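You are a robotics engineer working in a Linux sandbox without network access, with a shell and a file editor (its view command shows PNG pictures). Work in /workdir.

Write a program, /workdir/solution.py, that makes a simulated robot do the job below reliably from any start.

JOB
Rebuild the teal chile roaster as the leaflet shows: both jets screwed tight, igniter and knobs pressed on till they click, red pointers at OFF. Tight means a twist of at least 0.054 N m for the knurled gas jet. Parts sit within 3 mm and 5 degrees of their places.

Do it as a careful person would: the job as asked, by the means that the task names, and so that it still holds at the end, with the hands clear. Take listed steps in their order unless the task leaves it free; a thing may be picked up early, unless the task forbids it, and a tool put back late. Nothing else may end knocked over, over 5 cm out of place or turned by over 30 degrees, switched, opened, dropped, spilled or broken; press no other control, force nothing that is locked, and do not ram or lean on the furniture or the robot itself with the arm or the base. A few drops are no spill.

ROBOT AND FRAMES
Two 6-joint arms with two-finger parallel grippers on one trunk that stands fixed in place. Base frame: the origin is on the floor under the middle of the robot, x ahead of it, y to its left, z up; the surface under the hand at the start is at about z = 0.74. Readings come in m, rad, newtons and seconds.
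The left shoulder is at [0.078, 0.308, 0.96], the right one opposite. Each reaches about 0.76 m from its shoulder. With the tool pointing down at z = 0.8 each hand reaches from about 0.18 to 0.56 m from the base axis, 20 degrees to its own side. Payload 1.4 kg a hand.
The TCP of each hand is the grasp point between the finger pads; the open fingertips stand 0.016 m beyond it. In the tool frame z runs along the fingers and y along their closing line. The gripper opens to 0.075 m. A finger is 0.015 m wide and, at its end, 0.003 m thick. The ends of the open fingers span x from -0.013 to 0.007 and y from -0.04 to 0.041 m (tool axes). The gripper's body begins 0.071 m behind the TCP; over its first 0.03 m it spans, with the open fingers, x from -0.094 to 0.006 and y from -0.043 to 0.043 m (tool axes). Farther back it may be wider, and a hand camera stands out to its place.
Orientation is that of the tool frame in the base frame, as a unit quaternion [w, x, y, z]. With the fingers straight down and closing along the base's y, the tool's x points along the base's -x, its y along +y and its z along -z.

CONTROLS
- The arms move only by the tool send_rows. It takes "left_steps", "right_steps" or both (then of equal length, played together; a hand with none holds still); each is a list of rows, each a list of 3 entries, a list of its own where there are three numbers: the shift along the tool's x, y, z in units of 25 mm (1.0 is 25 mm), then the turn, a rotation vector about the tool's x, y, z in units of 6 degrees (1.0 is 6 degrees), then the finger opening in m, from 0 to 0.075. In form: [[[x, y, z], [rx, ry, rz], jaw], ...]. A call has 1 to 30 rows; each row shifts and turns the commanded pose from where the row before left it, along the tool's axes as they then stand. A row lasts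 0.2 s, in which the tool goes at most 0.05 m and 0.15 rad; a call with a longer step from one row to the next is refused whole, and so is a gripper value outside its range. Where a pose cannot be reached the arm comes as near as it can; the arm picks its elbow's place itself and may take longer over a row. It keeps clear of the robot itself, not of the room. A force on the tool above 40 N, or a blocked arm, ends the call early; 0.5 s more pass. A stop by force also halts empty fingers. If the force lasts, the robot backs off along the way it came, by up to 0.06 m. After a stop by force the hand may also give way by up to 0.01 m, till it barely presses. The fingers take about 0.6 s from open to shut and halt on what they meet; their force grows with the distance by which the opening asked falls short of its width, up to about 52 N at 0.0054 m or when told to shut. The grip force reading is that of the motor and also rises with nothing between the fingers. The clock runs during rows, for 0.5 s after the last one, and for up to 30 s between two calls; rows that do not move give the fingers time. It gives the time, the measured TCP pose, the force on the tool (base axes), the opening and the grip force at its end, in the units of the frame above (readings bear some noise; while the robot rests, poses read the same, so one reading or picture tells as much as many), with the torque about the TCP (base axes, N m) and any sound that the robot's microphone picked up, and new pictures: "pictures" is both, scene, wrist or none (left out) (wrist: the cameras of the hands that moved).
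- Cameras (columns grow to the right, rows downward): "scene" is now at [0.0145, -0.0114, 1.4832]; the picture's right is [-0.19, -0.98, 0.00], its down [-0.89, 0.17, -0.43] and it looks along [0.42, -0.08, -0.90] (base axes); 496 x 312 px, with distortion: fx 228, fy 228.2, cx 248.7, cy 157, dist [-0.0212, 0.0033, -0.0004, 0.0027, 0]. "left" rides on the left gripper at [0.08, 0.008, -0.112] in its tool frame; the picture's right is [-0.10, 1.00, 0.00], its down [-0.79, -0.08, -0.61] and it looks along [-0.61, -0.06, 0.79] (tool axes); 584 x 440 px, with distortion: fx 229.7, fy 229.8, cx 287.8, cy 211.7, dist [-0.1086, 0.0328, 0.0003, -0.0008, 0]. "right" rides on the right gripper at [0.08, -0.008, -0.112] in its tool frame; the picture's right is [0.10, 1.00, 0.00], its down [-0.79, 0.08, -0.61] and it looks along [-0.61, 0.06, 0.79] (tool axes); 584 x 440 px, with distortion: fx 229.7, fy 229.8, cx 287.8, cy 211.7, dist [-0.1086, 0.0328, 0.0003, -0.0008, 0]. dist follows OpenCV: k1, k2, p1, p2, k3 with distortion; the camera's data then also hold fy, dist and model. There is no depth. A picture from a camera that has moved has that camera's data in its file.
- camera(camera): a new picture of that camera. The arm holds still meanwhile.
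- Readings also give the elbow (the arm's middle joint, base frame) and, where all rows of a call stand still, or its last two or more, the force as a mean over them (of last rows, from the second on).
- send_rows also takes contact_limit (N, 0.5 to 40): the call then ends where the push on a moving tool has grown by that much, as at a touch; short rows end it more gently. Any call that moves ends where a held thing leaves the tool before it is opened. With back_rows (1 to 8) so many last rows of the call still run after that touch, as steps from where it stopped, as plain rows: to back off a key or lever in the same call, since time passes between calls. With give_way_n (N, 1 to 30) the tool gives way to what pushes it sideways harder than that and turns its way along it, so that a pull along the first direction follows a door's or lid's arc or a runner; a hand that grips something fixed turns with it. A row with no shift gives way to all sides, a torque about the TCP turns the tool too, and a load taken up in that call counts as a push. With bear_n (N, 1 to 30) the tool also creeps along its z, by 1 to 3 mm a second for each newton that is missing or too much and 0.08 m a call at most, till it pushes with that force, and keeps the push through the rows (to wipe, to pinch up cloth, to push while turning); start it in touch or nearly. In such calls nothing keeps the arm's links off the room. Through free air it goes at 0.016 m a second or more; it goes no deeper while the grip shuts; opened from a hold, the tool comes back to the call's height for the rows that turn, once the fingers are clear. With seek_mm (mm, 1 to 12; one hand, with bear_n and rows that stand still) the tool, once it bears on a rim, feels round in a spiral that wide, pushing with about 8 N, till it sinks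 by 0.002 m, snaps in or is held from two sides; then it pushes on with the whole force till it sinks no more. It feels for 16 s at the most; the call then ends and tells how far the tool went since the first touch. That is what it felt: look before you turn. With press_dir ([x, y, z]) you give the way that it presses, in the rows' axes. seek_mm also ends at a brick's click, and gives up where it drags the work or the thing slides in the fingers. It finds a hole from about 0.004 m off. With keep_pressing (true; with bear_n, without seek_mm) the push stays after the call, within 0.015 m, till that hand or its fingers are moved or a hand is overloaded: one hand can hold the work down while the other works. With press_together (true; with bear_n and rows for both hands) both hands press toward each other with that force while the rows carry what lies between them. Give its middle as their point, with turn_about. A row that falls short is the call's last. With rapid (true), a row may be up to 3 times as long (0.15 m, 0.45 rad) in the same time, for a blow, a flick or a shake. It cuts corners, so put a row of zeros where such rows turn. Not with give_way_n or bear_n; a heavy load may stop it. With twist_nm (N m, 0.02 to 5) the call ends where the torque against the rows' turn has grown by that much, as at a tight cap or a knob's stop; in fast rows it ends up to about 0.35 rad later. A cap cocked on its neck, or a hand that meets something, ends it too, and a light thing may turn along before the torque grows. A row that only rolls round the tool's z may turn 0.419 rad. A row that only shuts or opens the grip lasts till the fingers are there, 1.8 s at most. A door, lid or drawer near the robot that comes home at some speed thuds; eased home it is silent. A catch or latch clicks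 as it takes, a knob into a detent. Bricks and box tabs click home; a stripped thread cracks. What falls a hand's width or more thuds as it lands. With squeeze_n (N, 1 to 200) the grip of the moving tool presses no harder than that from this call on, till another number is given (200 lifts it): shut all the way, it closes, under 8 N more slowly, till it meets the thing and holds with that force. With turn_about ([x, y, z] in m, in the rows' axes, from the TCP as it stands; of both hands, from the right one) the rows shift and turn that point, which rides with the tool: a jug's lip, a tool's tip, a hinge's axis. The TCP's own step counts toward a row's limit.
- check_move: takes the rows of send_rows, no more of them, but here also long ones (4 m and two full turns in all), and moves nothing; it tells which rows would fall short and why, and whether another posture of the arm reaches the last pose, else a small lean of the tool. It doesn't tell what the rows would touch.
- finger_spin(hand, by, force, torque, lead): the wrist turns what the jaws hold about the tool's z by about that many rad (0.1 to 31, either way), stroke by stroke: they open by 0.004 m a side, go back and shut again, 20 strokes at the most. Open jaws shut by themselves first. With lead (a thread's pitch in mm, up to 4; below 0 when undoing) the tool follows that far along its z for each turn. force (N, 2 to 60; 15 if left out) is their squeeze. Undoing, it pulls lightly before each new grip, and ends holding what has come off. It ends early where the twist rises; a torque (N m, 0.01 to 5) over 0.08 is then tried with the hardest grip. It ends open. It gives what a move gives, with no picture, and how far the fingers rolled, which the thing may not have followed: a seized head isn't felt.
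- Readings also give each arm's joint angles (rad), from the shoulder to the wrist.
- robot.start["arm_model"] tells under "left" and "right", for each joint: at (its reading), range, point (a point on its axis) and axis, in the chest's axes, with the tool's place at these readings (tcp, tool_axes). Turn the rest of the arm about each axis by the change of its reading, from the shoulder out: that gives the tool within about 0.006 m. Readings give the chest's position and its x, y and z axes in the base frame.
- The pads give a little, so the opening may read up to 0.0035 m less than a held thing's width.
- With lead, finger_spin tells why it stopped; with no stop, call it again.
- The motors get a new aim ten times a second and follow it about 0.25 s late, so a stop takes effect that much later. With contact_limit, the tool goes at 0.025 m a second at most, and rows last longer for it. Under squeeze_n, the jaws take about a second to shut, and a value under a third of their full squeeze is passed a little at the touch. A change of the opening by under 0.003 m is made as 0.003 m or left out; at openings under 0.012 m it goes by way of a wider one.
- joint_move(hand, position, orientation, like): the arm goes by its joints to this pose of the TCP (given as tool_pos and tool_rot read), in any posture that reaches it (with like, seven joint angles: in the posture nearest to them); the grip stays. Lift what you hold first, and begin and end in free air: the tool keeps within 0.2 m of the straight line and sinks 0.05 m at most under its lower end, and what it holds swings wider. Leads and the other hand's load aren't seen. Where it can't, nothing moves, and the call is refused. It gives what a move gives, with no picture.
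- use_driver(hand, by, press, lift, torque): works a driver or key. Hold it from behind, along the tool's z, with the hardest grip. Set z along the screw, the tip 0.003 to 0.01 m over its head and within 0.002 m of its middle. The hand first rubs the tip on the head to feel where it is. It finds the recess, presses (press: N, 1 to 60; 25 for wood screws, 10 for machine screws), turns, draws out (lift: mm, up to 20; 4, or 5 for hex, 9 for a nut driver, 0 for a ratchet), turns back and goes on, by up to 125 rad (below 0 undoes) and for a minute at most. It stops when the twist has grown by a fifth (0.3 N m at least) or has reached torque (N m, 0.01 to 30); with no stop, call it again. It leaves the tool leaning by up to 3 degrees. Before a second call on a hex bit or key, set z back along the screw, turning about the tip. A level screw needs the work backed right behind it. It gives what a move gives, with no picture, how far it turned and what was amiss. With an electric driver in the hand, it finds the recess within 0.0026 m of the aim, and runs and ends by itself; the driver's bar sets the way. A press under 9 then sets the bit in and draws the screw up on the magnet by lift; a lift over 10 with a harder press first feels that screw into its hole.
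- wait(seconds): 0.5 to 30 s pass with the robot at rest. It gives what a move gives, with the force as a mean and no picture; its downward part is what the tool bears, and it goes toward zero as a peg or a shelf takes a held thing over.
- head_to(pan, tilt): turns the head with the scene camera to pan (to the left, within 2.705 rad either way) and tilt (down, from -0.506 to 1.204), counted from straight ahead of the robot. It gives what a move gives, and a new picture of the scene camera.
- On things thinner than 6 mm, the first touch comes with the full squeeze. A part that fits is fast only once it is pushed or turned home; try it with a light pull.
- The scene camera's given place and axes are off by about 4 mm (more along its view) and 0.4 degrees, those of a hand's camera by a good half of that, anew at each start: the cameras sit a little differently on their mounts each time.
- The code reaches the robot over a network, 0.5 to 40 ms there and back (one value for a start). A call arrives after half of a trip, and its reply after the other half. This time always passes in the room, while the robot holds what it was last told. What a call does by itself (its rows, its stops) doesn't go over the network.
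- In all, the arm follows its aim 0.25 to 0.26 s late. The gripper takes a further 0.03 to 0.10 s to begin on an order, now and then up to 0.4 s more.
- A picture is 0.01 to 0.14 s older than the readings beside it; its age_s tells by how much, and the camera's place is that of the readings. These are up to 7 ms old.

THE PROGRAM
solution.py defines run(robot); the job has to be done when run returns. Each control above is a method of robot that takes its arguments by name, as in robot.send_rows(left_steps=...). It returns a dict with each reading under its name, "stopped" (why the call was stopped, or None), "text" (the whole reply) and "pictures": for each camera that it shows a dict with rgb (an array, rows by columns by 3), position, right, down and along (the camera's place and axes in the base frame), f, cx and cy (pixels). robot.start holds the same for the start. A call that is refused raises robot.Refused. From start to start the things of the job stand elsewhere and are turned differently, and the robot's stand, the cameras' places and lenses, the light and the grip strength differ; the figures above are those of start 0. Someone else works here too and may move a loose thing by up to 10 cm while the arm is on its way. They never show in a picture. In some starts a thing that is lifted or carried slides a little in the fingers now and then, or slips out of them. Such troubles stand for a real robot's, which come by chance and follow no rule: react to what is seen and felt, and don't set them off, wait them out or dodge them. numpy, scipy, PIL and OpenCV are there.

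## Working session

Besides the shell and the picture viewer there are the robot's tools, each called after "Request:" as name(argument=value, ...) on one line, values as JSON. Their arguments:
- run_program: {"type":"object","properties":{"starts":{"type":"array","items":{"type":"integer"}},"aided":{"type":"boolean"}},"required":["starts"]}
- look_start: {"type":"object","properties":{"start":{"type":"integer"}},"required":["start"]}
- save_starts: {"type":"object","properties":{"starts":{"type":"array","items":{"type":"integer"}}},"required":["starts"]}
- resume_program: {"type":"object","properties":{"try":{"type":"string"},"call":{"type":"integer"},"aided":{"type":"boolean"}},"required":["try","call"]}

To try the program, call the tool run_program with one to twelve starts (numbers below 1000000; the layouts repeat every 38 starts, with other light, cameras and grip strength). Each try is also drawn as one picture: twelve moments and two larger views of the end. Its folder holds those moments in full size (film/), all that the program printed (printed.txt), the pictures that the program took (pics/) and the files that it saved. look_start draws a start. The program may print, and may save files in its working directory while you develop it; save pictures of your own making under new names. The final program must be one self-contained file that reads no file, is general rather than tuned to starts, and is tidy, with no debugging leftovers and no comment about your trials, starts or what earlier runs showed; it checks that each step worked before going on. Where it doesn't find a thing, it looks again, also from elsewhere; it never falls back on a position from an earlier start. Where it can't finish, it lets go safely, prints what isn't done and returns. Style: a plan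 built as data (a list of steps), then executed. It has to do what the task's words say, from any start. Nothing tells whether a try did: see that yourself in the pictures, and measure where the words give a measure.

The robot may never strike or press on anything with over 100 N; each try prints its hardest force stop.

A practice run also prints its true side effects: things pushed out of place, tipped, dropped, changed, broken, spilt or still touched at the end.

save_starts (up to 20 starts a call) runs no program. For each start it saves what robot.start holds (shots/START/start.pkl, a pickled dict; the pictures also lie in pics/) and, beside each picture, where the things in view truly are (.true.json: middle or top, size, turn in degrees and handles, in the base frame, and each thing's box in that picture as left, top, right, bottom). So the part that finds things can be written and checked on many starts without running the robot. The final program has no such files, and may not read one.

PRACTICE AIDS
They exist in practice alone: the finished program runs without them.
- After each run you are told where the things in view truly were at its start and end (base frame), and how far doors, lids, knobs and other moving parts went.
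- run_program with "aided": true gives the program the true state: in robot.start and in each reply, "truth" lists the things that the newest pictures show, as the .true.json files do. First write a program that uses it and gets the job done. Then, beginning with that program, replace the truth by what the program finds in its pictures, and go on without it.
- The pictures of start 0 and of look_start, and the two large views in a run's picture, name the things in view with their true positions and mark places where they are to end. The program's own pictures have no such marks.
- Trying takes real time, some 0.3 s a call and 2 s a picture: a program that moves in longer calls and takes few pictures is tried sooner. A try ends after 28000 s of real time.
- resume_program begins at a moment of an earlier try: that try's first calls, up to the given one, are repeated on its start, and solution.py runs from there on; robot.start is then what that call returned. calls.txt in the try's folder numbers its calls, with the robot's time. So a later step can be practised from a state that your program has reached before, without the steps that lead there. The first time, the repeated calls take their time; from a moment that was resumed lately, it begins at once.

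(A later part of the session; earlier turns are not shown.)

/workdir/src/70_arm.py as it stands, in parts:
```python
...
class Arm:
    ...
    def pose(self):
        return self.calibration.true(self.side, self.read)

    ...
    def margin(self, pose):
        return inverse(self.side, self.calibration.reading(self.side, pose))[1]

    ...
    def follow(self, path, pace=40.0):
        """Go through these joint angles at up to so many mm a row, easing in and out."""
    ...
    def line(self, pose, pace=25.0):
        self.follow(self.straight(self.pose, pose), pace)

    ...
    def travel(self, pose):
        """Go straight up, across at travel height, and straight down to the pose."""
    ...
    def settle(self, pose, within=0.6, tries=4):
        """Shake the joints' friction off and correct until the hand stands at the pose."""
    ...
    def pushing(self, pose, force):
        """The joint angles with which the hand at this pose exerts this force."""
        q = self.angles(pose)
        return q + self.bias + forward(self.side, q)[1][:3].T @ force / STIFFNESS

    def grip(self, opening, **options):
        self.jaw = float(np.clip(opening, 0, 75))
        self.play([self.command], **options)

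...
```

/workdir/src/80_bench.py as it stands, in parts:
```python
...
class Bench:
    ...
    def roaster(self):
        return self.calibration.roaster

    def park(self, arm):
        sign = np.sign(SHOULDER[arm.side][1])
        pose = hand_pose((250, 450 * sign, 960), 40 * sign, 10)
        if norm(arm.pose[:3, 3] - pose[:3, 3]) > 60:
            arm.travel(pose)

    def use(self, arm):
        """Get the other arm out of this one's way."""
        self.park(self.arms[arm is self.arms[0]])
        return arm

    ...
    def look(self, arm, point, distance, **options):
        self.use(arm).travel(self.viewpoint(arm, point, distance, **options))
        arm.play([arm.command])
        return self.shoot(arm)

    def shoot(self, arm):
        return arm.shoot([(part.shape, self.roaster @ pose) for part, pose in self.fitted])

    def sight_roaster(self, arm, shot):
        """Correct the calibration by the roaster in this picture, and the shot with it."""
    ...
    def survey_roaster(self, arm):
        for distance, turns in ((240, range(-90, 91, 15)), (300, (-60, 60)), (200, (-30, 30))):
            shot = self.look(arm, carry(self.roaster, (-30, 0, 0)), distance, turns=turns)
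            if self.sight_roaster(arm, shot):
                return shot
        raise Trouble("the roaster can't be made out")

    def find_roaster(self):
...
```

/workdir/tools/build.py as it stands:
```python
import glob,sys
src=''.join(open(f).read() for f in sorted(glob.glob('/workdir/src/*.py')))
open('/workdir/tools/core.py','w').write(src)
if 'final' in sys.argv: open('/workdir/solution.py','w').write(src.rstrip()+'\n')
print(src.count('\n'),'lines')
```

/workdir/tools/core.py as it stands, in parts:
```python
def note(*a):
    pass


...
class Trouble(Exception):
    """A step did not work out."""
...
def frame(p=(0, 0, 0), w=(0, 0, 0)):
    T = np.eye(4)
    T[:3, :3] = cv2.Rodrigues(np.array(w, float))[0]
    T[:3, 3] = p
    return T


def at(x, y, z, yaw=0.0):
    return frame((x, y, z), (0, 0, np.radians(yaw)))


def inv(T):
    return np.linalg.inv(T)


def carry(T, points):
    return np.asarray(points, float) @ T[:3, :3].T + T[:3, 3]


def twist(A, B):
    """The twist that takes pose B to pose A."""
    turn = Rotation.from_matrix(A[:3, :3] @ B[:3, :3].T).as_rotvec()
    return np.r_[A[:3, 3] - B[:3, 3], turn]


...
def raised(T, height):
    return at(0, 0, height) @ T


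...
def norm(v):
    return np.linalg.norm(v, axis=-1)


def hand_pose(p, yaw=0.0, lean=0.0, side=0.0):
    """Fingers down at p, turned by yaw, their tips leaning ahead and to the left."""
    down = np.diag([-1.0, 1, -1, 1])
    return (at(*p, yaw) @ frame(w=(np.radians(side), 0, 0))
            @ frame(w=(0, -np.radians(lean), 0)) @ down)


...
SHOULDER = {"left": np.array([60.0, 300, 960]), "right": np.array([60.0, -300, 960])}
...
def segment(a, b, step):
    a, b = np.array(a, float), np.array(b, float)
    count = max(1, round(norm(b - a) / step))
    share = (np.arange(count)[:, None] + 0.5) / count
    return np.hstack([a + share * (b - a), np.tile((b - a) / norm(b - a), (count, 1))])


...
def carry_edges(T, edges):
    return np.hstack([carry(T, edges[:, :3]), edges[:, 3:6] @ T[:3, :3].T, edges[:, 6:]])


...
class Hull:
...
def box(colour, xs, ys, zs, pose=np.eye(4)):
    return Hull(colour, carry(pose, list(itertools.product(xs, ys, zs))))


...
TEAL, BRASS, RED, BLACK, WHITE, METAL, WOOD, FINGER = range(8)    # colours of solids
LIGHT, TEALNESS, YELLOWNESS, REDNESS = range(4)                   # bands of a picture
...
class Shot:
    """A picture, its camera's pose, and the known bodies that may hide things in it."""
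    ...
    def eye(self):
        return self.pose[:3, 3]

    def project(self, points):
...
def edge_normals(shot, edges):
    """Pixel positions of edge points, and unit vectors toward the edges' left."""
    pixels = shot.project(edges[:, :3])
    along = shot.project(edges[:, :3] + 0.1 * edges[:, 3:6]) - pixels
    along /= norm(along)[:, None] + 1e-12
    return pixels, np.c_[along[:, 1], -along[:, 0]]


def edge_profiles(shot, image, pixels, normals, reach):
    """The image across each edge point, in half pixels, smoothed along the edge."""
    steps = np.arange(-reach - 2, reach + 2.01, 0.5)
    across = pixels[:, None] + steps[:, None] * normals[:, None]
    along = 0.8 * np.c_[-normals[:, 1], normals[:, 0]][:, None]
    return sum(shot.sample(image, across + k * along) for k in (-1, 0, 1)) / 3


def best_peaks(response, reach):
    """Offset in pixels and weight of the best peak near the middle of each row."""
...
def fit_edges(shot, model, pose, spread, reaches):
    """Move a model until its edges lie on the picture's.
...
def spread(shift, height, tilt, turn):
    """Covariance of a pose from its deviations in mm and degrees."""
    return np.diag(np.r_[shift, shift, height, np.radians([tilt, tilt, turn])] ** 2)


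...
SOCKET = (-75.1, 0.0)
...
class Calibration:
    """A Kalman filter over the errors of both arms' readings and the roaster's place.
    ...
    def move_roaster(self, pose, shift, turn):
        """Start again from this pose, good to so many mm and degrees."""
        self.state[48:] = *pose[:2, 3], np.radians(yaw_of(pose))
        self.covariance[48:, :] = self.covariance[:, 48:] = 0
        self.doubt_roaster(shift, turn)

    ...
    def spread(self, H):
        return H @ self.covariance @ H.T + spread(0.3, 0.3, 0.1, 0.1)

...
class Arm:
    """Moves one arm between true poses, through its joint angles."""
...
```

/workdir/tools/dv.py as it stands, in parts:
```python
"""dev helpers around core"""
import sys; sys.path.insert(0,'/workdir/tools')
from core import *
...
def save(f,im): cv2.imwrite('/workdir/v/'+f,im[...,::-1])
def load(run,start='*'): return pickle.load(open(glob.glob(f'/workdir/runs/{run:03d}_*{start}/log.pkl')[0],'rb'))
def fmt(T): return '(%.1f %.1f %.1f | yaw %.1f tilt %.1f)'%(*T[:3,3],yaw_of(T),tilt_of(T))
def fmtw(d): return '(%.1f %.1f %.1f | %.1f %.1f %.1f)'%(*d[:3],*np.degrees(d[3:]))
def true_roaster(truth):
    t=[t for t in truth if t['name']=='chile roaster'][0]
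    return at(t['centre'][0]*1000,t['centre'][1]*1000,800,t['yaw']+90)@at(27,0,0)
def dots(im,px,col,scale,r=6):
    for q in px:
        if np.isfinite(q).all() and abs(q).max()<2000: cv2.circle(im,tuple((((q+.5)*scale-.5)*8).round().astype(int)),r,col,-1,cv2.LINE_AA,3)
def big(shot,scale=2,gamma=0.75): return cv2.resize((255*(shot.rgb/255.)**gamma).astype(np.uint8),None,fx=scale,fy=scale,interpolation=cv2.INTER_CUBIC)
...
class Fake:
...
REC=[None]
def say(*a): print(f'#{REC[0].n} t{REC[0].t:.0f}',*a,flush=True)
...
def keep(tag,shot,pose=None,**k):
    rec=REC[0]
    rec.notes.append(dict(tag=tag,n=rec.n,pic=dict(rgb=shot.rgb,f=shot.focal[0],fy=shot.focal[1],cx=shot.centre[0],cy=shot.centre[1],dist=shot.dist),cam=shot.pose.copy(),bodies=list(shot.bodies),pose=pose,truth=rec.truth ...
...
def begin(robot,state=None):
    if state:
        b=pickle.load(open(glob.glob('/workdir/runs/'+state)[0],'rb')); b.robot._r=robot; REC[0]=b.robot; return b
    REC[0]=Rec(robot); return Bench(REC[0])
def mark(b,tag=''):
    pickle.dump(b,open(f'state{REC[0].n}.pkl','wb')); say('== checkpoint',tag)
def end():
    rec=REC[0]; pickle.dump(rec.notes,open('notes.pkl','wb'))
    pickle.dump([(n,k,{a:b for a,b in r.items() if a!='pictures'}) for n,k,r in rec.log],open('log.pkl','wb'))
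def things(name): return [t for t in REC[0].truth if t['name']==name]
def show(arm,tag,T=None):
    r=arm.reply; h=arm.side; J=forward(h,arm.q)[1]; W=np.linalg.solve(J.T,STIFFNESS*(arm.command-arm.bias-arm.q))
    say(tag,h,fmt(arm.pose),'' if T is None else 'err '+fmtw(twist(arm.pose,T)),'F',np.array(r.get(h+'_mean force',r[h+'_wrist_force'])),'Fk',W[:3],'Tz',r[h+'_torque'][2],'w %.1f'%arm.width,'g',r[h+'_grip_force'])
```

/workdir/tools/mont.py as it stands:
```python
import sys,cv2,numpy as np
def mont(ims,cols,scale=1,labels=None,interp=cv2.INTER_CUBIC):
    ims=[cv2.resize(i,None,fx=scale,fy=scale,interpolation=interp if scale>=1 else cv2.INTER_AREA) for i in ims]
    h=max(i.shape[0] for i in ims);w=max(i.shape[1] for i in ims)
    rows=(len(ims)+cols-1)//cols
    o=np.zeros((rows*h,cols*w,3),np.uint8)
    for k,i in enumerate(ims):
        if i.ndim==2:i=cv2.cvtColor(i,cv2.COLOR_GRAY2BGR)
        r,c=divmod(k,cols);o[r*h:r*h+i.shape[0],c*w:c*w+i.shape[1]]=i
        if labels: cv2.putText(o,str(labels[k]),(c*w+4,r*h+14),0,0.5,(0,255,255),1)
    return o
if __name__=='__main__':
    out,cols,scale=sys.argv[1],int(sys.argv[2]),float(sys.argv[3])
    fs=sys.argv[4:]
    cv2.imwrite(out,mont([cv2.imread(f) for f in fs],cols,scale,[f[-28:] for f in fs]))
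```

View /workdir/v/a.png

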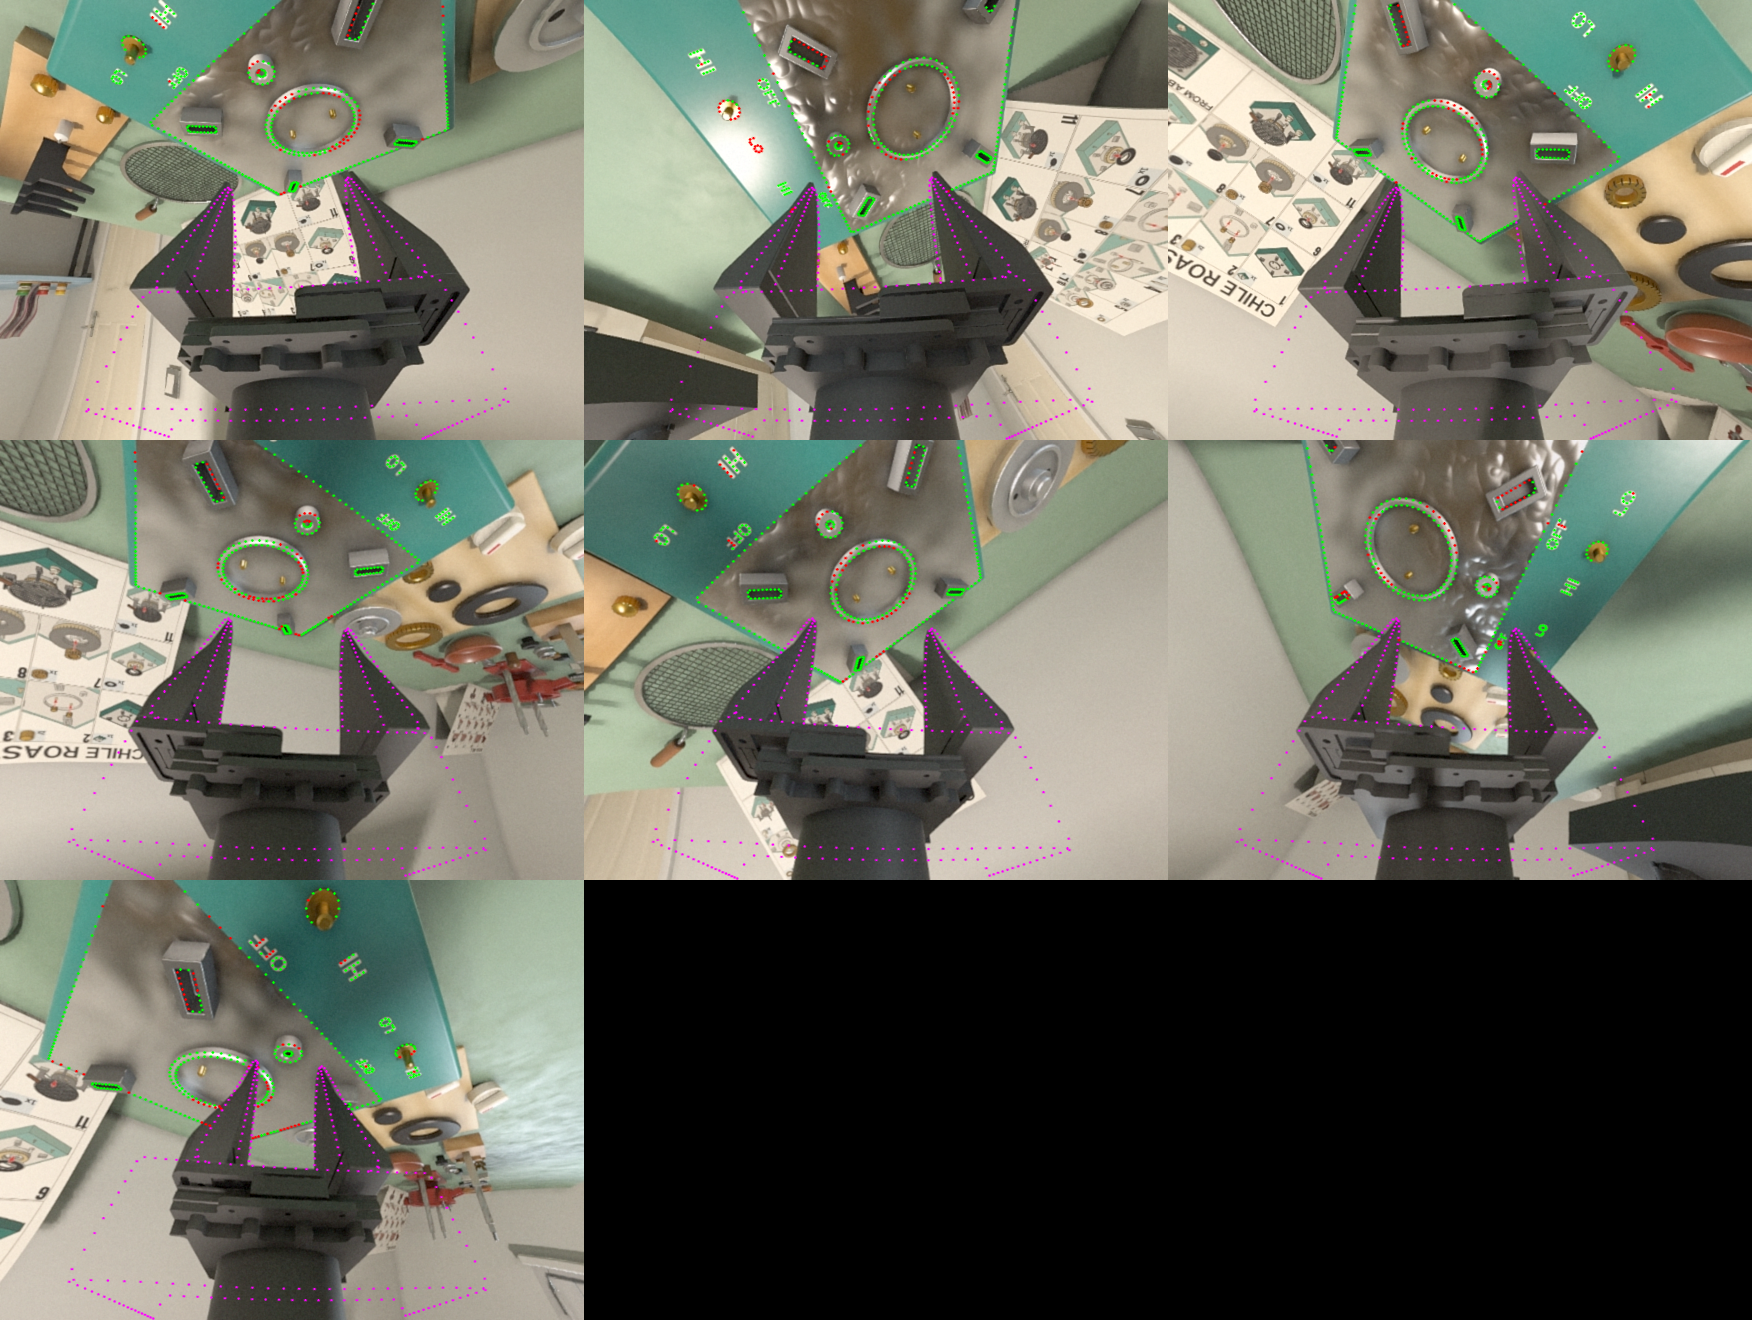

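```bash
cd /workdir; cat > tools/fing.py <<'E'
import sys; sys.path.insert(0,'/workdir/tools')
from dv import *
from scipy.optimize import least_squares
shots=[]
for s in range(38):
    st=pickle.load(open(f'/workdir/shots/{s}/start.pkl','rb'))
    for h in('left','right'):
        a=Arm(Fake(st),h,Calibration()); sh=Shot(st['pictures'][h],a.mount); sh.rgb=sh.rgb.copy(); sh.likeness=None; shots.append((sh,h))
# polylines: inner silhouette (x,z) on y=0 ; outer silhouette (y,z) on x=5
zi=np.array([-25,-12,0,7,12,15.]); zo=np.array([-40,-30,-20,-10,0,8,14.])
def model(g):
    xi,yo,tip=g[:6],g[6:13],g[13]
    P=np.vstack([np.c_[xi,0*xi,zi],[[0,0.8,tip],[2.5,1.6,tip]],np.c_[0*yo+5,yo,zo][::-1]])
    E=np.vstack([(lambda e:e)(np.hstack([a+(np.arange(n)[:,None]+.5)/n*(b-a),np.tile((b-a)/norm(b-a),(n,1))])) for a,b,n in zip(P,P[1:],[4,4,3,2,2,2,1,2,3,4,4,4,4,4])])
    return np.vstack([(E+[0,37.5,0,0,0,0])*[1,s,1,s,1,s] for s in(1,-1)]),P
g=np.r_[[-35,-27,-20,-14,-9,-5],[17,12,8,6,4.5,3.5,2.7],16.5]
t=np.zeros((len(shots),3))
for it,reach in enumerate((8,6,4,3,2,2,2)):
    E,P=model(g); rows=[]
    Ag=np.zeros((14,14));bg=np.zeros(14);res=[]
    for i,(sh,h) in enumerate(shots):
        for k in range(2):
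            Et=E-np.r_[t[i],0,0,0]; px,n=edge_normals(sh,Et)
            pr=edge_profiles(sh,np.exp(sh.bands[...,0]/2),px,n,reach); pr/=pr.mean(1,keepdims=True)/2
            off,w=best_peaks(abs(pr[:,5:-1]-pr[:,1:-5]),reach)
            J=np.stack([((sh.project(Et[:,:3]-0.1*e)-px)*n).sum(1)/0.1 for e in np.eye(3)],1); x=np.zeros(3)
            for j in range(5):
                ww=w/(1+((off-J@x)/max(0.6,reach*0.4))**2)**2; x=np.linalg.solve(J.T@(J*ww[:,None])+np.eye(3)/9,J.T@(ww*off)-t[i]/9)
            t[i]+=x
        r=off-J@x; res.append(np.median(abs(r)))
        Jg=np.stack([((sh.project(model(g+0.1*e)[0][:,:3]-t[i])-sh.project(E[:,:3]-t[i]))*n).sum(1)/0.1 for e in np.eye(14)],1)
        Ag+=Jg.T@(Jg*ww[:,None]); bg+=Jg.T@(ww*(r+J@(t.mean(0))))
    g=g+np.linalg.solve(Ag+np.eye(14),bg); 
    print(reach,'mean',t[0::2].mean(0),t[1::2].mean(0),'sd',t.std(0),'res %.2f'%np.median(res),g)
    t-=t.mean(0)
ims=[]
for i in(0,1,10,11,30,31):
    sh,h=shots[i]; im=big(sh,4); dots(im,sh.project(model(g)[0][:,:3]-t[i]),(255,0,255),4,10); ims.append(im[640:1120,640:1700])
save('a.png',mont(ims,2,0.85))
E
python tools/fing.py
```

```text
8 mean [-2.  -0.1 -1.5] [-2.1  0.4 -1.7] sd [2.1 1.3 2.9] res 0.58 [-34.7 -26.5 -19.6 -13.1  -8.5  -4.4  18.9  14.7   9.7   6.6   5.    3.6   2.3  17.7]
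6 mean [-1.2 -0.  -0.4] [-1.2  0.4 -0.7] sd [2.1 1.3 2.8] res 0.22 [-34.5 -26.1 -19.2 -12.7  -8.3  -4.3  19.5  15.5  10.9   7.1   5.5   4.1   2.8  19.1]
4 mean [-0.6 -0.   0. ] [-0.7  0.3 -0.3] sd [2.1 1.3 2.7] res 0.21 [-34.3 -25.9 -18.8 -12.5  -8.2  -3.9  19.9  15.8  11.5   7.5   5.8   4.3   3.4  19.7]
3 mean [-0.3 -0.   0.2] [-0.5  0.3 -0.1] sd [2.1 1.3 2.6] res 0.21 [-34.2 -25.8 -18.5 -12.4  -8.1  -3.6  20.1  16.   11.7   7.6   5.9   4.4   3.6  20. ]
2 mean [-0.2  0.   0.3] [-0.3  0.4 -0. ] sd [2.  1.3 2.4] res 0.19 [-34.2 -25.6 -18.4 -12.2  -8.   -3.4  20.3  16.1  11.8   7.7   6.    4.5   3.6  20.1]
2 mean [-0.1  0.   0.3] [-0.2  0.4 -0.1] sd [2.  1.3 2.3] res 0.20 [-34.2 -25.6 -18.3 -12.2  -7.9  -3.3  20.3  16.1  11.9   7.8   6.    4.6   3.7  20.1]
2 mean [-0.1  0.   0.4] [-0.2  0.4 -0.1] sd [2.  1.3 2.3] res 0.20 [-34.3 -25.5 -18.3 -12.2  -7.9  -3.2  20.4  16.2  11.9   7.8   6.1   4.6   3.7  20. ]
```

View /workdir/v/a.png

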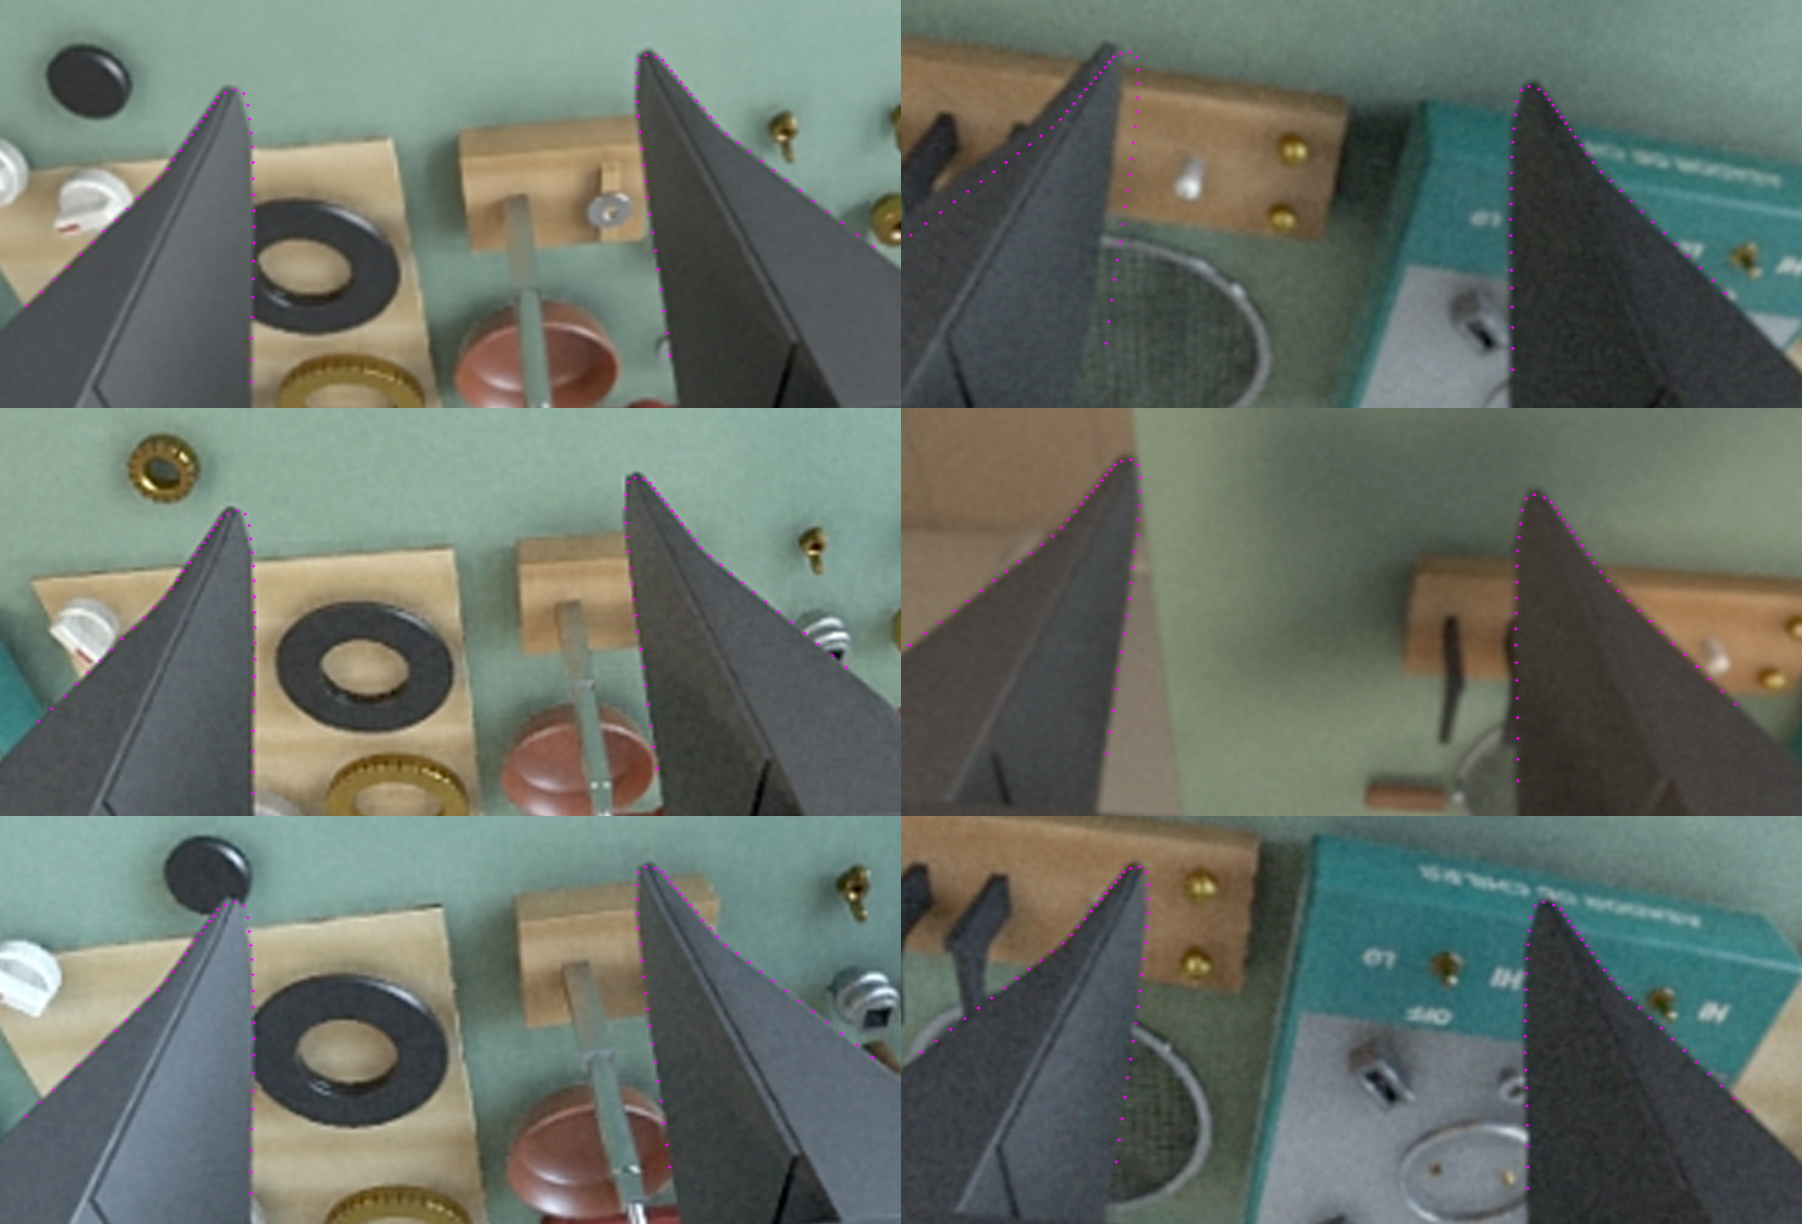

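```bash
cd /workdir; sed -i 's/\[\[0,0.8,tip\],\[2.5,1.6,tip\]\]/[[tip,0.9,16],[tip+2,2.2,16]]/; s/3.5,2.7\],16.5\]/3.5,2.7],2.5]/; s/zo=np.array(\[-40,-30,-20,-10,0,8,14.\])/zo=np.array([-40,-30,-20,-12,0,8,14.])/' tools/fing.py; sed -i 's/^g=np.r_.*/g=np.r_[[-34.3,-25.5,-18.3,-12.2,-7.9,-3.2],[20.4,16.2,11.9,8.3,6.1,4.6,3.7],2.5]/' tools/fing.py; python tools/fing.py
```

```text
8 mean [-0.1 -0.  -0.2] [-0.2  0.4 -0.9] sd [2.2 1.4 2.5] res 0.28 [-33.7 -25.3 -18.4 -11.9  -7.2  -3.1  20.4  16.3  12.1   8.5   6.1   4.7   3.6   3.8]
6 mean [-0.   0.   0.1] [-0.1  0.4 -0.6] sd [2.2 1.4 2.5] res 0.22 [-33.6 -25.3 -18.2 -11.8  -7.3  -3.   20.5  16.3  12.2   8.6   6.1   4.8   3.7   4.1]
4 mean [0.  0.  0.2] [-0.1  0.4 -0.5] sd [2.2 1.4 2.5] res 0.21 [-33.7 -25.2 -18.  -11.7  -7.3  -2.9  20.5  16.3  12.2   8.6   6.2   4.8   3.7   4.2]
3 mean [0.1 0.  0.2] [-0.1  0.4 -0.5] sd [2.2 1.4 2.5] res 0.20 [-33.8 -25.2 -17.9 -11.7  -7.3  -2.9  20.6  16.3  12.2   8.6   6.2   4.8   3.7   4.2]
2 mean [0.1 0.  0.2] [-0.1  0.4 -0.4] sd [2.2 1.4 2.5] res 0.19 [-33.9 -25.2 -17.8 -11.6  -7.2  -2.9  20.6  16.3  12.2   8.6   6.2   4.8   3.7   4.2]
2 mean [0.1 0.  0.2] [-0.1  0.4 -0.5] sd [2.2 1.4 2.5] res 0.19 [-34.  -25.1 -17.8 -11.6  -7.2  -2.9  20.6  16.3  12.2   8.6   6.2   4.8   3.7   4.2]
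2 mean [0.1 0.  0.2] [-0.   0.4 -0.5] sd [2.2 1.4 2.5] res 0.19 [-34.  -25.1 -17.8 -11.6  -7.2  -2.9  20.6  16.3  12.2   8.6   6.2   4.8   3.7   4.2]
```

```bash
cd /workdir/src; cat > 55_hand.py <<'E'
# ------------------------------------------------------------- the gripper

FINGER_FACE = [(6, 16), (-3, 15), (-12, 7), (-34, -25), (-75, -66), (7, -66)]    # x, z
FINGER_CORNERS = np.array([(x, y, z) for x, z in FINGER_FACE
                           for y in (0, np.interp(-z, (-16, 12, 66), (2.5, 8.5, 24)))])
HAND_BODY = [box(FINGER, (-94, 7), (-45, 45), (-101, -66)),
             box(FINGER, (-76, -12), (-32, 32), (-190, -101))]
CAMERA_BODY = box(FINGER, (62, 100), (-26, 26), (-138, -100))


def hand_shape(opening):
    """The gripper in the tool frame, without its camera."""
    return [Hull(FINGER, (FINGER_CORNERS + (0, opening / 2, 0)) * (1, sign, 1))
            for sign in (1, -1)] + HAND_BODY


class Fingers:
    """The outline of both fingers as their own camera sees it."""

    RIM = np.array([(-34, 0, -25), (-25.1, 0, -12), (-17.8, 0, 0), (-11.6, 0, 7), (-7.2, 0, 12),
                    (-2.9, 0, 15), (4.2, 0.9, 16), (6.2, 2.2, 16), (5, 3.7, 14), (5, 4.8, 8),
                    (5, 6.2, 0), (5, 8.6, -12), (5, 12.2, -20), (5, 16.3, -30), (5, 20.6, -40)])

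    def __init__(self, opening):
        rims = [(self.RIM + (0, opening / 2, 0)) * (1, sign, 1) for sign in (1, -1)]
        self.edges = np.vstack([segment(a, b, 2.5) for rim in rims for a, b in zip(rim, rim[1:])])

    def measure(self, shot, pose, reach):
        edges = carry_edges(pose, self.edges)
        pixels, normals = edge_normals(shot, edges)
        profile = edge_profiles(shot, np.exp(shot.bands[..., LIGHT] / 2), pixels, normals, reach)
        response = 2 * abs(profile[:, 5:-1] - profile[:, 1:-5]) / profile.mean(1, keepdims=True)
        return edges[:, :3], pixels, normals, *best_peaks(response, reach)


E
python - <<'E'
s=open('80_bench.py').read()
s=s.rstrip('\n')+'''

    def place_lens(self, arm):
        """Measure where the hand camera sits, by its own fingers over the bare table."""
        sign = np.sign(SHOULDER[arm.side][1])
        for y in (300, 360, 240):
            self.use(arm).travel(hand_pose((260, y * sign, 910), -90 * sign))
            shot, hand = self.shoot(arm), arm.pose
            fit = fit_edges(shot, Fingers(arm.width), hand, spread(3, 3, 0.01, 0.01), (10, 6, 4, 2, 2))
            note("fingers", shot, None, fit, (inv(fit.pose) @ hand)[:3, 3])
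            if fit.score > 0.85:
                arm.lens_shift += (inv(fit.pose) @ hand)[:3, 3]
                return
        raise Trouble(f"the {arm.side} fingers can't be made out")

    def drag(self, arm, shift):
        """Pull what the hand holds along the table, building up the force that it takes."""
        goal, width, force = frame(shift) @ arm.pose, arm.width, 6.0
        for _ in range(25):
            left = (goal - arm.pose)[:3, 3] * (1, 1, 0)
            if left @ shift < 8 * norm(shift) or abs(arm.width - width) > 3:
                break
            way = left / norm(left)
            aim = frame(-way * max(0, norm(left) - 30)) @ goal
            arm.follow([arm.pushing(aim, way * force)], 12)
            note("drag", arm.pose, twist(arm.pose, aim), force, arm.width, arm.reply[arm.side + "_wrist_force"])
            force = np.clip(force + 0.15 * (aim - arm.pose)[:3, 3] @ way, 0, 26)
        arm.relax()


'''
open('80_bench.py','w').write(s)
s=open('70_arm.py').read()
s=s.replace('''    def grip(self, opening''','''    def relax(self):
        """Stop pushing, so that the arm does not spring when it lets go."""
        self.follow([self.q + self.bias], 20)

    def grip(self, opening''')
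open('70_arm.py','w').write(s)
E
cd ../tools; python build.py; cd ..; cat > solution.py <<'E'
import sys; sys.path.insert(0,'/workdir/tools')
from dv import *
def run(robot):
    b=begin(robot); L,R=b.arms
    try:
        b.find_roaster(); TR=true_roaster(REC[0].truth); say('scene',fmtw(twist(b.roaster,TR)))
        b.calibration.move_roaster(TR,0.3,0.2)
        for arm in(L,R):
            b.place_lens(arm)
            for turns in((0,),(-70,),(70,)):
                b.sight_roaster(arm,b.look(arm,carry(b.roaster,(-30,0,0)),220,turns=turns))
        mark(b,'calibrated')
        sock=carry(b.roaster,(*SOCKET,1.5))
        for lean in range(0,60,3):
            G=frame((3*.7,3*.7,0))@hand_pose(sock,45,lean)@at(-6,0,-16)@frame((0,0,0))
            G=frame((-7*.7,-7*.7,0))@G
            if R.margin(G)>0.1 and R.margin(raised(G,20))>0.05: break
        say('lean',lean); R.jaw=32
        R.travel(raised(G,20)); R.settle(raised(G,20),1,2); b.sight_roaster(R,b.shoot(R))
        R.line(G); show(R,'at',G); R.settle(G,1,1); show(R,'at',G); keep('at',b.shoot(R),b.roaster); R.grip(0); show(R,'gripped',G)
        assert R.width>12
        start=R.pose; b.drag(R,np.array([350-b.roaster[0,3],0,0]))
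        moved=R.pose[:3,3]-start[:3,3]
        show(R,'relaxed'); R.grip(40); show(R,'open')
        b.calibration.move_roaster(frame(moved)@b.roaster,6,3)
        R.line(raised(R.pose,40)); b.survey_roaster(R); TR=true_roaster(REC[0].truth); say('after',fmtw(twist(b.roaster,TR)),fmt(TR))
        for arm in(L,R):
            for turns in((-70,),(70,)):
                b.sight_roaster(arm,b.look(arm,carry(b.roaster,(-30,0,0)),200,turns=turns))
        say('after',fmtw(twist(b.roaster,TR)))
        b.calibration.move_roaster(TR,0.3,0.2); b.survey_roaster(R)
        mark(b,'pulled')
        b.park(R); REC[0].head_to(pan=-0.2,tilt=0.95); tt=list(REC[0].truth)
        for name in('knurled gas jet','spark igniter','pan support','roasting screen'):
            t=[t for t in tt if t['name']==name][0]
            for turns in((0,),(-75,),(75,)):
                keep(name,b.look(R,np.array(t['centre'])*1000,160 if 'screen' not in name else 260,turns=turns))
        R.travel(hand_pose((330,-60,950),90)); L.travel(hand_pose((300,170,950),-80,65)); keep('hand',b.shoot(L),R.pose)
        R.travel(hand_pose((330,-60,950),0)); keep('hand',b.shoot(L),R.pose); R.grip(0); keep('hand',b.shoot(L),R.pose)
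        R.travel(hand_pose((330,-60,950),90)); keep('hand',b.shoot(L),R.pose)
    finally: end()
E
```

```text
835 lines
```

Request:
run_program(starts=[2], aided=true)

```text
start 2: the program crashed; ended at 60 s after 36 calls; force stops 0; side effects: roaster body is still touched; picture: runs/012_start2/film.png
truly, at the start (base frame, m): chile roaster middle [0.573, 0.0, 0.779], turned -90.0 degrees; burner body middle [0.647, 0.221, 0.767], turned -90.0 degrees; large flame ring middle [0.647, 0.367, 0.753], turned -90.0 degrees; large flame cover middle [0.498, 0.365, 0.752], turned -90.0 degrees; small flame ring middle [0.53, 0.183, 0.753], turned -90.0 degrees; small flame cover middle [0.53, 0.255, 0.753], turned -90.0 degrees; pan support middle [0.47, -0.274, 0.784], turned -179.0 degrees; pan support middle [0.471, -0.314, 0.784], turned -179.0 degrees; pan support middle [0.472, -0.354, 0.784], turned -179.0 degrees; pan support middle [0.472, -0.394, 0.784], turned -179.0 degrees; roasting screen middle [0.622, -0.3, 0.758], turned -90.0 degrees; knurled gas jet middle [0.427, -0.175, 0.77], turned -89.0 degrees; knurled gas jet middle [0.473, -0.174, 0.77], turned -89.0 degrees; spark igniter middle [0.45, -0.225, 0.769], turned -89.0 degrees; gas knob middle [0.445, 0.187, 0.76], turned -65.0 degrees; gas knob middle [0.397, 0.273, 0.758], turned -73.0 degrees
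truly, at the end (base frame, m): chile roaster middle [0.568, 0.0, 0.779], turned -90.0 degrees; burner body middle [0.647, 0.221, 0.767], turned -90.0 degrees; large flame ring middle [0.647, 0.367, 0.753], turned -90.0 degrees; large flame cover middle [0.498, 0.365, 0.752], turned -90.0 degrees; small flame ring middle [0.53, 0.183, 0.753], turned -90.0 degrees; small flame cover middle [0.53, 0.255, 0.753], turned -90.0 degrees; roasting screen middle [0.622, -0.3, 0.758], turned -90.0 degrees; knurled gas jet middle [0.427, -0.175, 0.77], turned -89.0 degrees; gas knob middle [0.445, 0.187, 0.76], turned -65.0 degrees; gas knob middle [0.397, 0.273, 0.758], turned -73.0 degrees; mill spindle middle [0.445, 0.498, 0.838], turned -90.0 degrees; crank washer middle [0.445, 0.548, 0.778], turned -90.0 degrees; spindle block middle [0.445, 0.52, 0.758], turned -90.0 degrees; parts stand middle [0.451, -0.285, 0.751], turned -89.0 degrees; burner board middle [0.56, 0.295, 0.743], turned -90.0 degrees; nylon bush middle [0.505, 0.602, 0.752], turned -90.0 degrees
4)
#15 t28 fingers (258.7 -295.0 905.3 | yaw -37.9 tilt 0.2) score 0.84 n 96 [ 4.7 -0.2 -4.6]
#17 t29 fingers (259.3 -355.1 905.4 | yaw 92.4 tilt 0.3) score 0.89 n 96 [ 5.  -0.2 -4.5]
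#20 t33 roaster (597.1 -1.3 794.8 | yaw 3.7 tilt 2.5) score 0.79 n 377 (-3.0 -1.3 -5.2 | -2.1 1.3 3.7)
#23 t38 roaster (597.5 -3.6 798.5 | yaw -0.5 tilt 1.4) score 0.81 n 372 (-2.6 -3.6 -1.5 | -1.1 1.0 -0.5)
#26 t44 roaster (601.4 0.8 801.1 | yaw 0.4 tilt 0.4) score 0.81 n 375 (1.3 0.8 1.1 | 0.0 0.4 0.4)
#26 t44 == checkpoint calibrated
#26 t44 lean 21
#29 t49 roaster (600.4 -1.0 800.4 | yaw -0.1 tilt 0.2) score 0.75 n 351 (0.2 -1.0 0.4 | 0.0 0.2 -0.1)
#30 t50 at right (521.4 -1.3 819.4 | yaw 44.4 tilt 21.3) err (-0.8 1.5 0.8 | 0.1 -0.3 0.2) F [9.1 5.5 0.6] Fk [23.5 13.9  4.2] Tz 0.05 w 31.9 g 0.0
#31 t52 at right (522.6 -1.5 819.3 | yaw 43.2 tilt 21.2) err (0.4 1.3 0.7 | -0.1 -0.4 0.1) F [1.4 0.9 0.8] Fk [-0.1 -0.2 -0. ] Tz -0.01 w 31.9 g 0.1
#33 t53 gripped right (522.6 -1.6 819.3 | yaw 43.9 tilt 21.2) err (0.4 1.3 0.7 | -0.0 -0.3 0.2) F [-1.5 -1.5  0. ] Fk [1.4 0.9 0.3] Tz 0.02 w 17.9 g 55.9
#34 t56 drag (516.6 -0.8 818.6 | yaw 40.1 tilt 25.6) (24.0 0.8 -0.8 | 2.5 -3.7 -0.1) 6.00 17.90 [18.6, 3.6, 0.5]
#35 t57 drag (514.8 -0.7 817.6 | yaw 38.8 tilt 26.2) (28.2 0.2 -1.8 | 2.7 -4.3 -0.5) 9.61 17.90 [19.3, -0.5, 0.3]
   #36 t60 send_rows: stops so far: 1 | stopped in row 6 (right hand): the arm was blocked; the commanded pose is now the measured one
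Traceback (most recent call last):
  File "solution.py", line 22, in run
    start=R.pose; b.drag(R,np.array([350-b.roaster[0,3],0,0]))
                  ~~~~~~^^^^^^^^^^^^^^^^^^^^^^^^^^^^^^^^^^^^^^
  File "/workdir/tools/core.py", line 830, in drag
    arm.follow([arm.pushing(aim, way * force)], 12)
    ~~~~~~~~~~^^^^^^^^^^^^^^^^^^^^^^^^^^^^^^^^^^^^^
  File "/workdir/tools/core.py", line 647, in follow
    self.play(np.transpose([np.interp(times, marks, joint) for joint in path.T]))
    ~~~~~~~~~^^^^^^^^^^^^^^^^^^^^^^^^^^^^^^^^^^^^^^^^^^^^^^^^^^^^^^^^^^^^^^^^^^^^
  File "/workdir/tools/core.py", line 634, in play
    raise Trouble(f"the {self.side} arm stopped: {self.reply['stopped']}")
core.Trouble: the right arm stopped: stopped in row 6 (right hand): the arm was blocked; the commanded pose is now the measured one
```

```bash
cd /workdir; python - <<'E'
s=open('src/80_bench.py').read()
s=s.replace("arm.pushing(aim, way * force)","arm.pushing(aim, way * force + (0, 0, min(force, 10)))").replace("arm.width, 6.0","arm.width, 4.0").replace("norm(left) - 30)","norm(left) - 20)").replace("@ way, 0, 26)","@ way, 0, 16)").replace("fit.score > 0.85","fit.score > 0.75")
open('src/80_bench.py','w').write(s)
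s=open('solution.py').read()
a=s.index("        b.find_roaster()"); c=s.index("        sock=")
open('/tmp/head.txt','w').write(s[a:c])
s=s[:a]+s[c:]; s=s.replace("begin(robot)","begin(robot,'012*/state26.pkl')")
open('solution.py','w').write(s)
E
python tools/build.py
```

```text
835 lines
```

Request:
resume_program(try="012_start2", call=26, aided=true)

```text
start 2: the program crashed; ended at 81 s after 28 calls; force stops 0; side effects: none; picture: runs/013_start2/film.png
truly, at the start (base frame, m): chile roaster middle [0.573, 0.0, 0.779], turned -90.0 degrees; burner body middle [0.647, 0.221, 0.767], turned -90.0 degrees; large flame ring middle [0.647, 0.367, 0.753], turned -90.0 degrees; large flame cover middle [0.498, 0.365, 0.752], turned -90.0 degrees; small flame ring middle [0.53, 0.183, 0.753], turned -90.0 degrees; small flame cover middle [0.53, 0.255, 0.753], turned -90.0 degrees; pan support middle [0.47, -0.274, 0.784], turned -179.0 degrees; pan support middle [0.471, -0.314, 0.784], turned -179.0 degrees; pan support middle [0.472, -0.354, 0.784], turned -179.0 degrees; pan support middle [0.472, -0.394, 0.784], turned -179.0 degrees; roasting screen middle [0.622, -0.3, 0.758], turned -90.0 degrees; knurled gas jet middle [0.427, -0.175, 0.77], turned -89.0 degrees; knurled gas jet middle [0.473, -0.174, 0.77], turned -89.0 degrees; spark igniter middle [0.45, -0.225, 0.769], turned -89.0 degrees; gas knob middle [0.445, 0.187, 0.76], turned -65.0 degrees; gas knob middle [0.397, 0.273, 0.758], turned -73.0 degrees
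truly, at the end (base frame, m): chile roaster middle [0.347, -0.001, 0.779], turned -93.0 degrees; burner body middle [0.647, 0.221, 0.767], turned -90.0 degrees; large flame ring middle [0.647, 0.367, 0.753], turned -90.0 degrees; large flame cover middle [0.498, 0.365, 0.752], turned -90.0 degrees; small flame ring middle [0.53, 0.183, 0.753], turned -90.0 degrees; small flame cover middle [0.53, 0.255, 0.753], turned -90.0 degrees; pan support middle [0.47, -0.274, 0.784], turned -179.0 degrees; pan support middle [0.471, -0.314, 0.784], turned -179.0 degrees; pan support middle [0.472, -0.354, 0.784], turned -179.0 degrees; pan support middle [0.472, -0.394, 0.784], turned -179.0 degrees; roasting screen middle [0.622, -0.3, 0.758], turned -90.0 degrees; spark igniter middle [0.45, -0.225, 0.769], turned -89.0 degrees; gas knob middle [0.445, 0.187, 0.76], turned -65.0 degrees; gas knob middle [0.397, 0.273, 0.758], turned -73.0 degrees; mill spindle middle [0.445, 0.498, 0.838], turned -90.0 degrees; crank washer middle [0.445, 0.548, 0.778], turned -90.0 degrees
1.8, -7.9]
#43 t68 drag (416.9 -4.2 820.3 | yaw 44.8 tilt 22.4) (5.9 -0.5 2.1 | 1.1 -0.7 -0.5) 16.00 17.90 [17.5, 0.7, -7.7]
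#44 t69 drag (401.6 -4.2 820.8 | yaw 44.1 tilt 22.2) (4.7 -0.2 2.6 | 0.9 -0.7 -0.5) 16.00 17.90 [17.2, 0.4, -7.5]
#45 t70 drag (388.7 -4.1 820.8 | yaw 43.6 tilt 22.3) (7.1 -0.1 2.6 | 0.9 -0.9 -0.6) 16.00 17.90 [17.0, 0.1, -7.4]
#46 t72 drag (374.1 -4.1 821.2 | yaw 43.8 tilt 22.3) (5.4 -0.3 3.0 | 0.9 -0.9 -0.5) 16.00 17.90 [19.5, 0.7, -8.6]
#47 t73 drag (361.1 -4.2 821.0 | yaw 43.2 tilt 22.4) (6.9 -0.4 2.8 | 0.9 -1.0 -0.5) 16.00 17.60 [19.4, 3.4, -10.1]
#48 t74 drag (348.8 -4.2 821.4 | yaw 41.8 tilt 22.7) (7.7 -0.3 3.2 | 0.9 -1.4 -0.8) 16.00 17.60 [18.7, -0.6, -7.4]
#49 t75 drag (337.8 -4.1 821.6 | yaw 40.8 tilt 22.7) (9.0 -0.3 3.3 | 0.7 -1.4 -0.7) 16.00 17.60 [18.7, -0.1, -7.6]
#50 t77 drag (325.3 -3.8 822.4 | yaw 40.2 tilt 22.9) (7.5 -0.1 4.1 | 0.8 -1.7 -0.8) 16.00 17.90 [19.9, 4.4, -12.1]
#51 t78 drag (313.7 -3.7 822.5 | yaw 40.4 tilt 22.9) (8.4 -0.4 4.3 | 0.8 -1.7 -0.8) 16.00 17.60 [16.9, 0.1, -6.3]
#52 t79 drag (302.7 -3.1 822.7 | yaw 40.3 tilt 22.7) (9.0 0.1 4.5 | 0.7 -1.6 -0.9) 16.00 17.60 [17.1, -0.9, -5.9]
#53 t80 drag (292.2 -3.1 823.1 | yaw 39.2 tilt 22.8) (9.6 -0.4 4.9 | 0.6 -1.8 -0.7) 16.00 17.60 [17.8, 0.2, -7.0]
   #54 t81 send_rows: stopped in row 3 (right hand): the held thing left the tool; the commanded pose is now the measured one
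Traceback (most recent call last):
  File "solution.py", line 15, in run
    start=R.pose; b.drag(R,np.array([350-b.roaster[0,3],0,0]))
                  ~~~~~~^^^^^^^^^^^^^^^^^^^^^^^^^^^^^^^^^^^^^^
  File "/workdir/tools/core.py", line 830, in drag
    arm.follow([arm.pushing(aim, way * force + (0, 0, min(force, 10)))], 12)
    ~~~~~~~~~~^^^^^^^^^^^^^^^^^^^^^^^^^^^^^^^^^^^^^^^^^^^^^^^^^^^^^^^^^^^^^^
  File "/workdir/tools/core.py", line 647, in follow
    self.play(np.transpose([np.interp(times, marks, joint) for joint in path.T]))
    ~~~~~~~~~^^^^^^^^^^^^^^^^^^^^^^^^^^^^^^^^^^^^^^^^^^^^^^^^^^^^^^^^^^^^^^^^^^^^
  File "/workdir/tools/core.py", line 634, in play
    raise Trouble(f"the {self.side} arm stopped: {self.reply['stopped']}")
core.Trouble: the right arm stopped: stopped in row 3 (right hand): the held thing left the tool; the commanded pose is now the measured one
```

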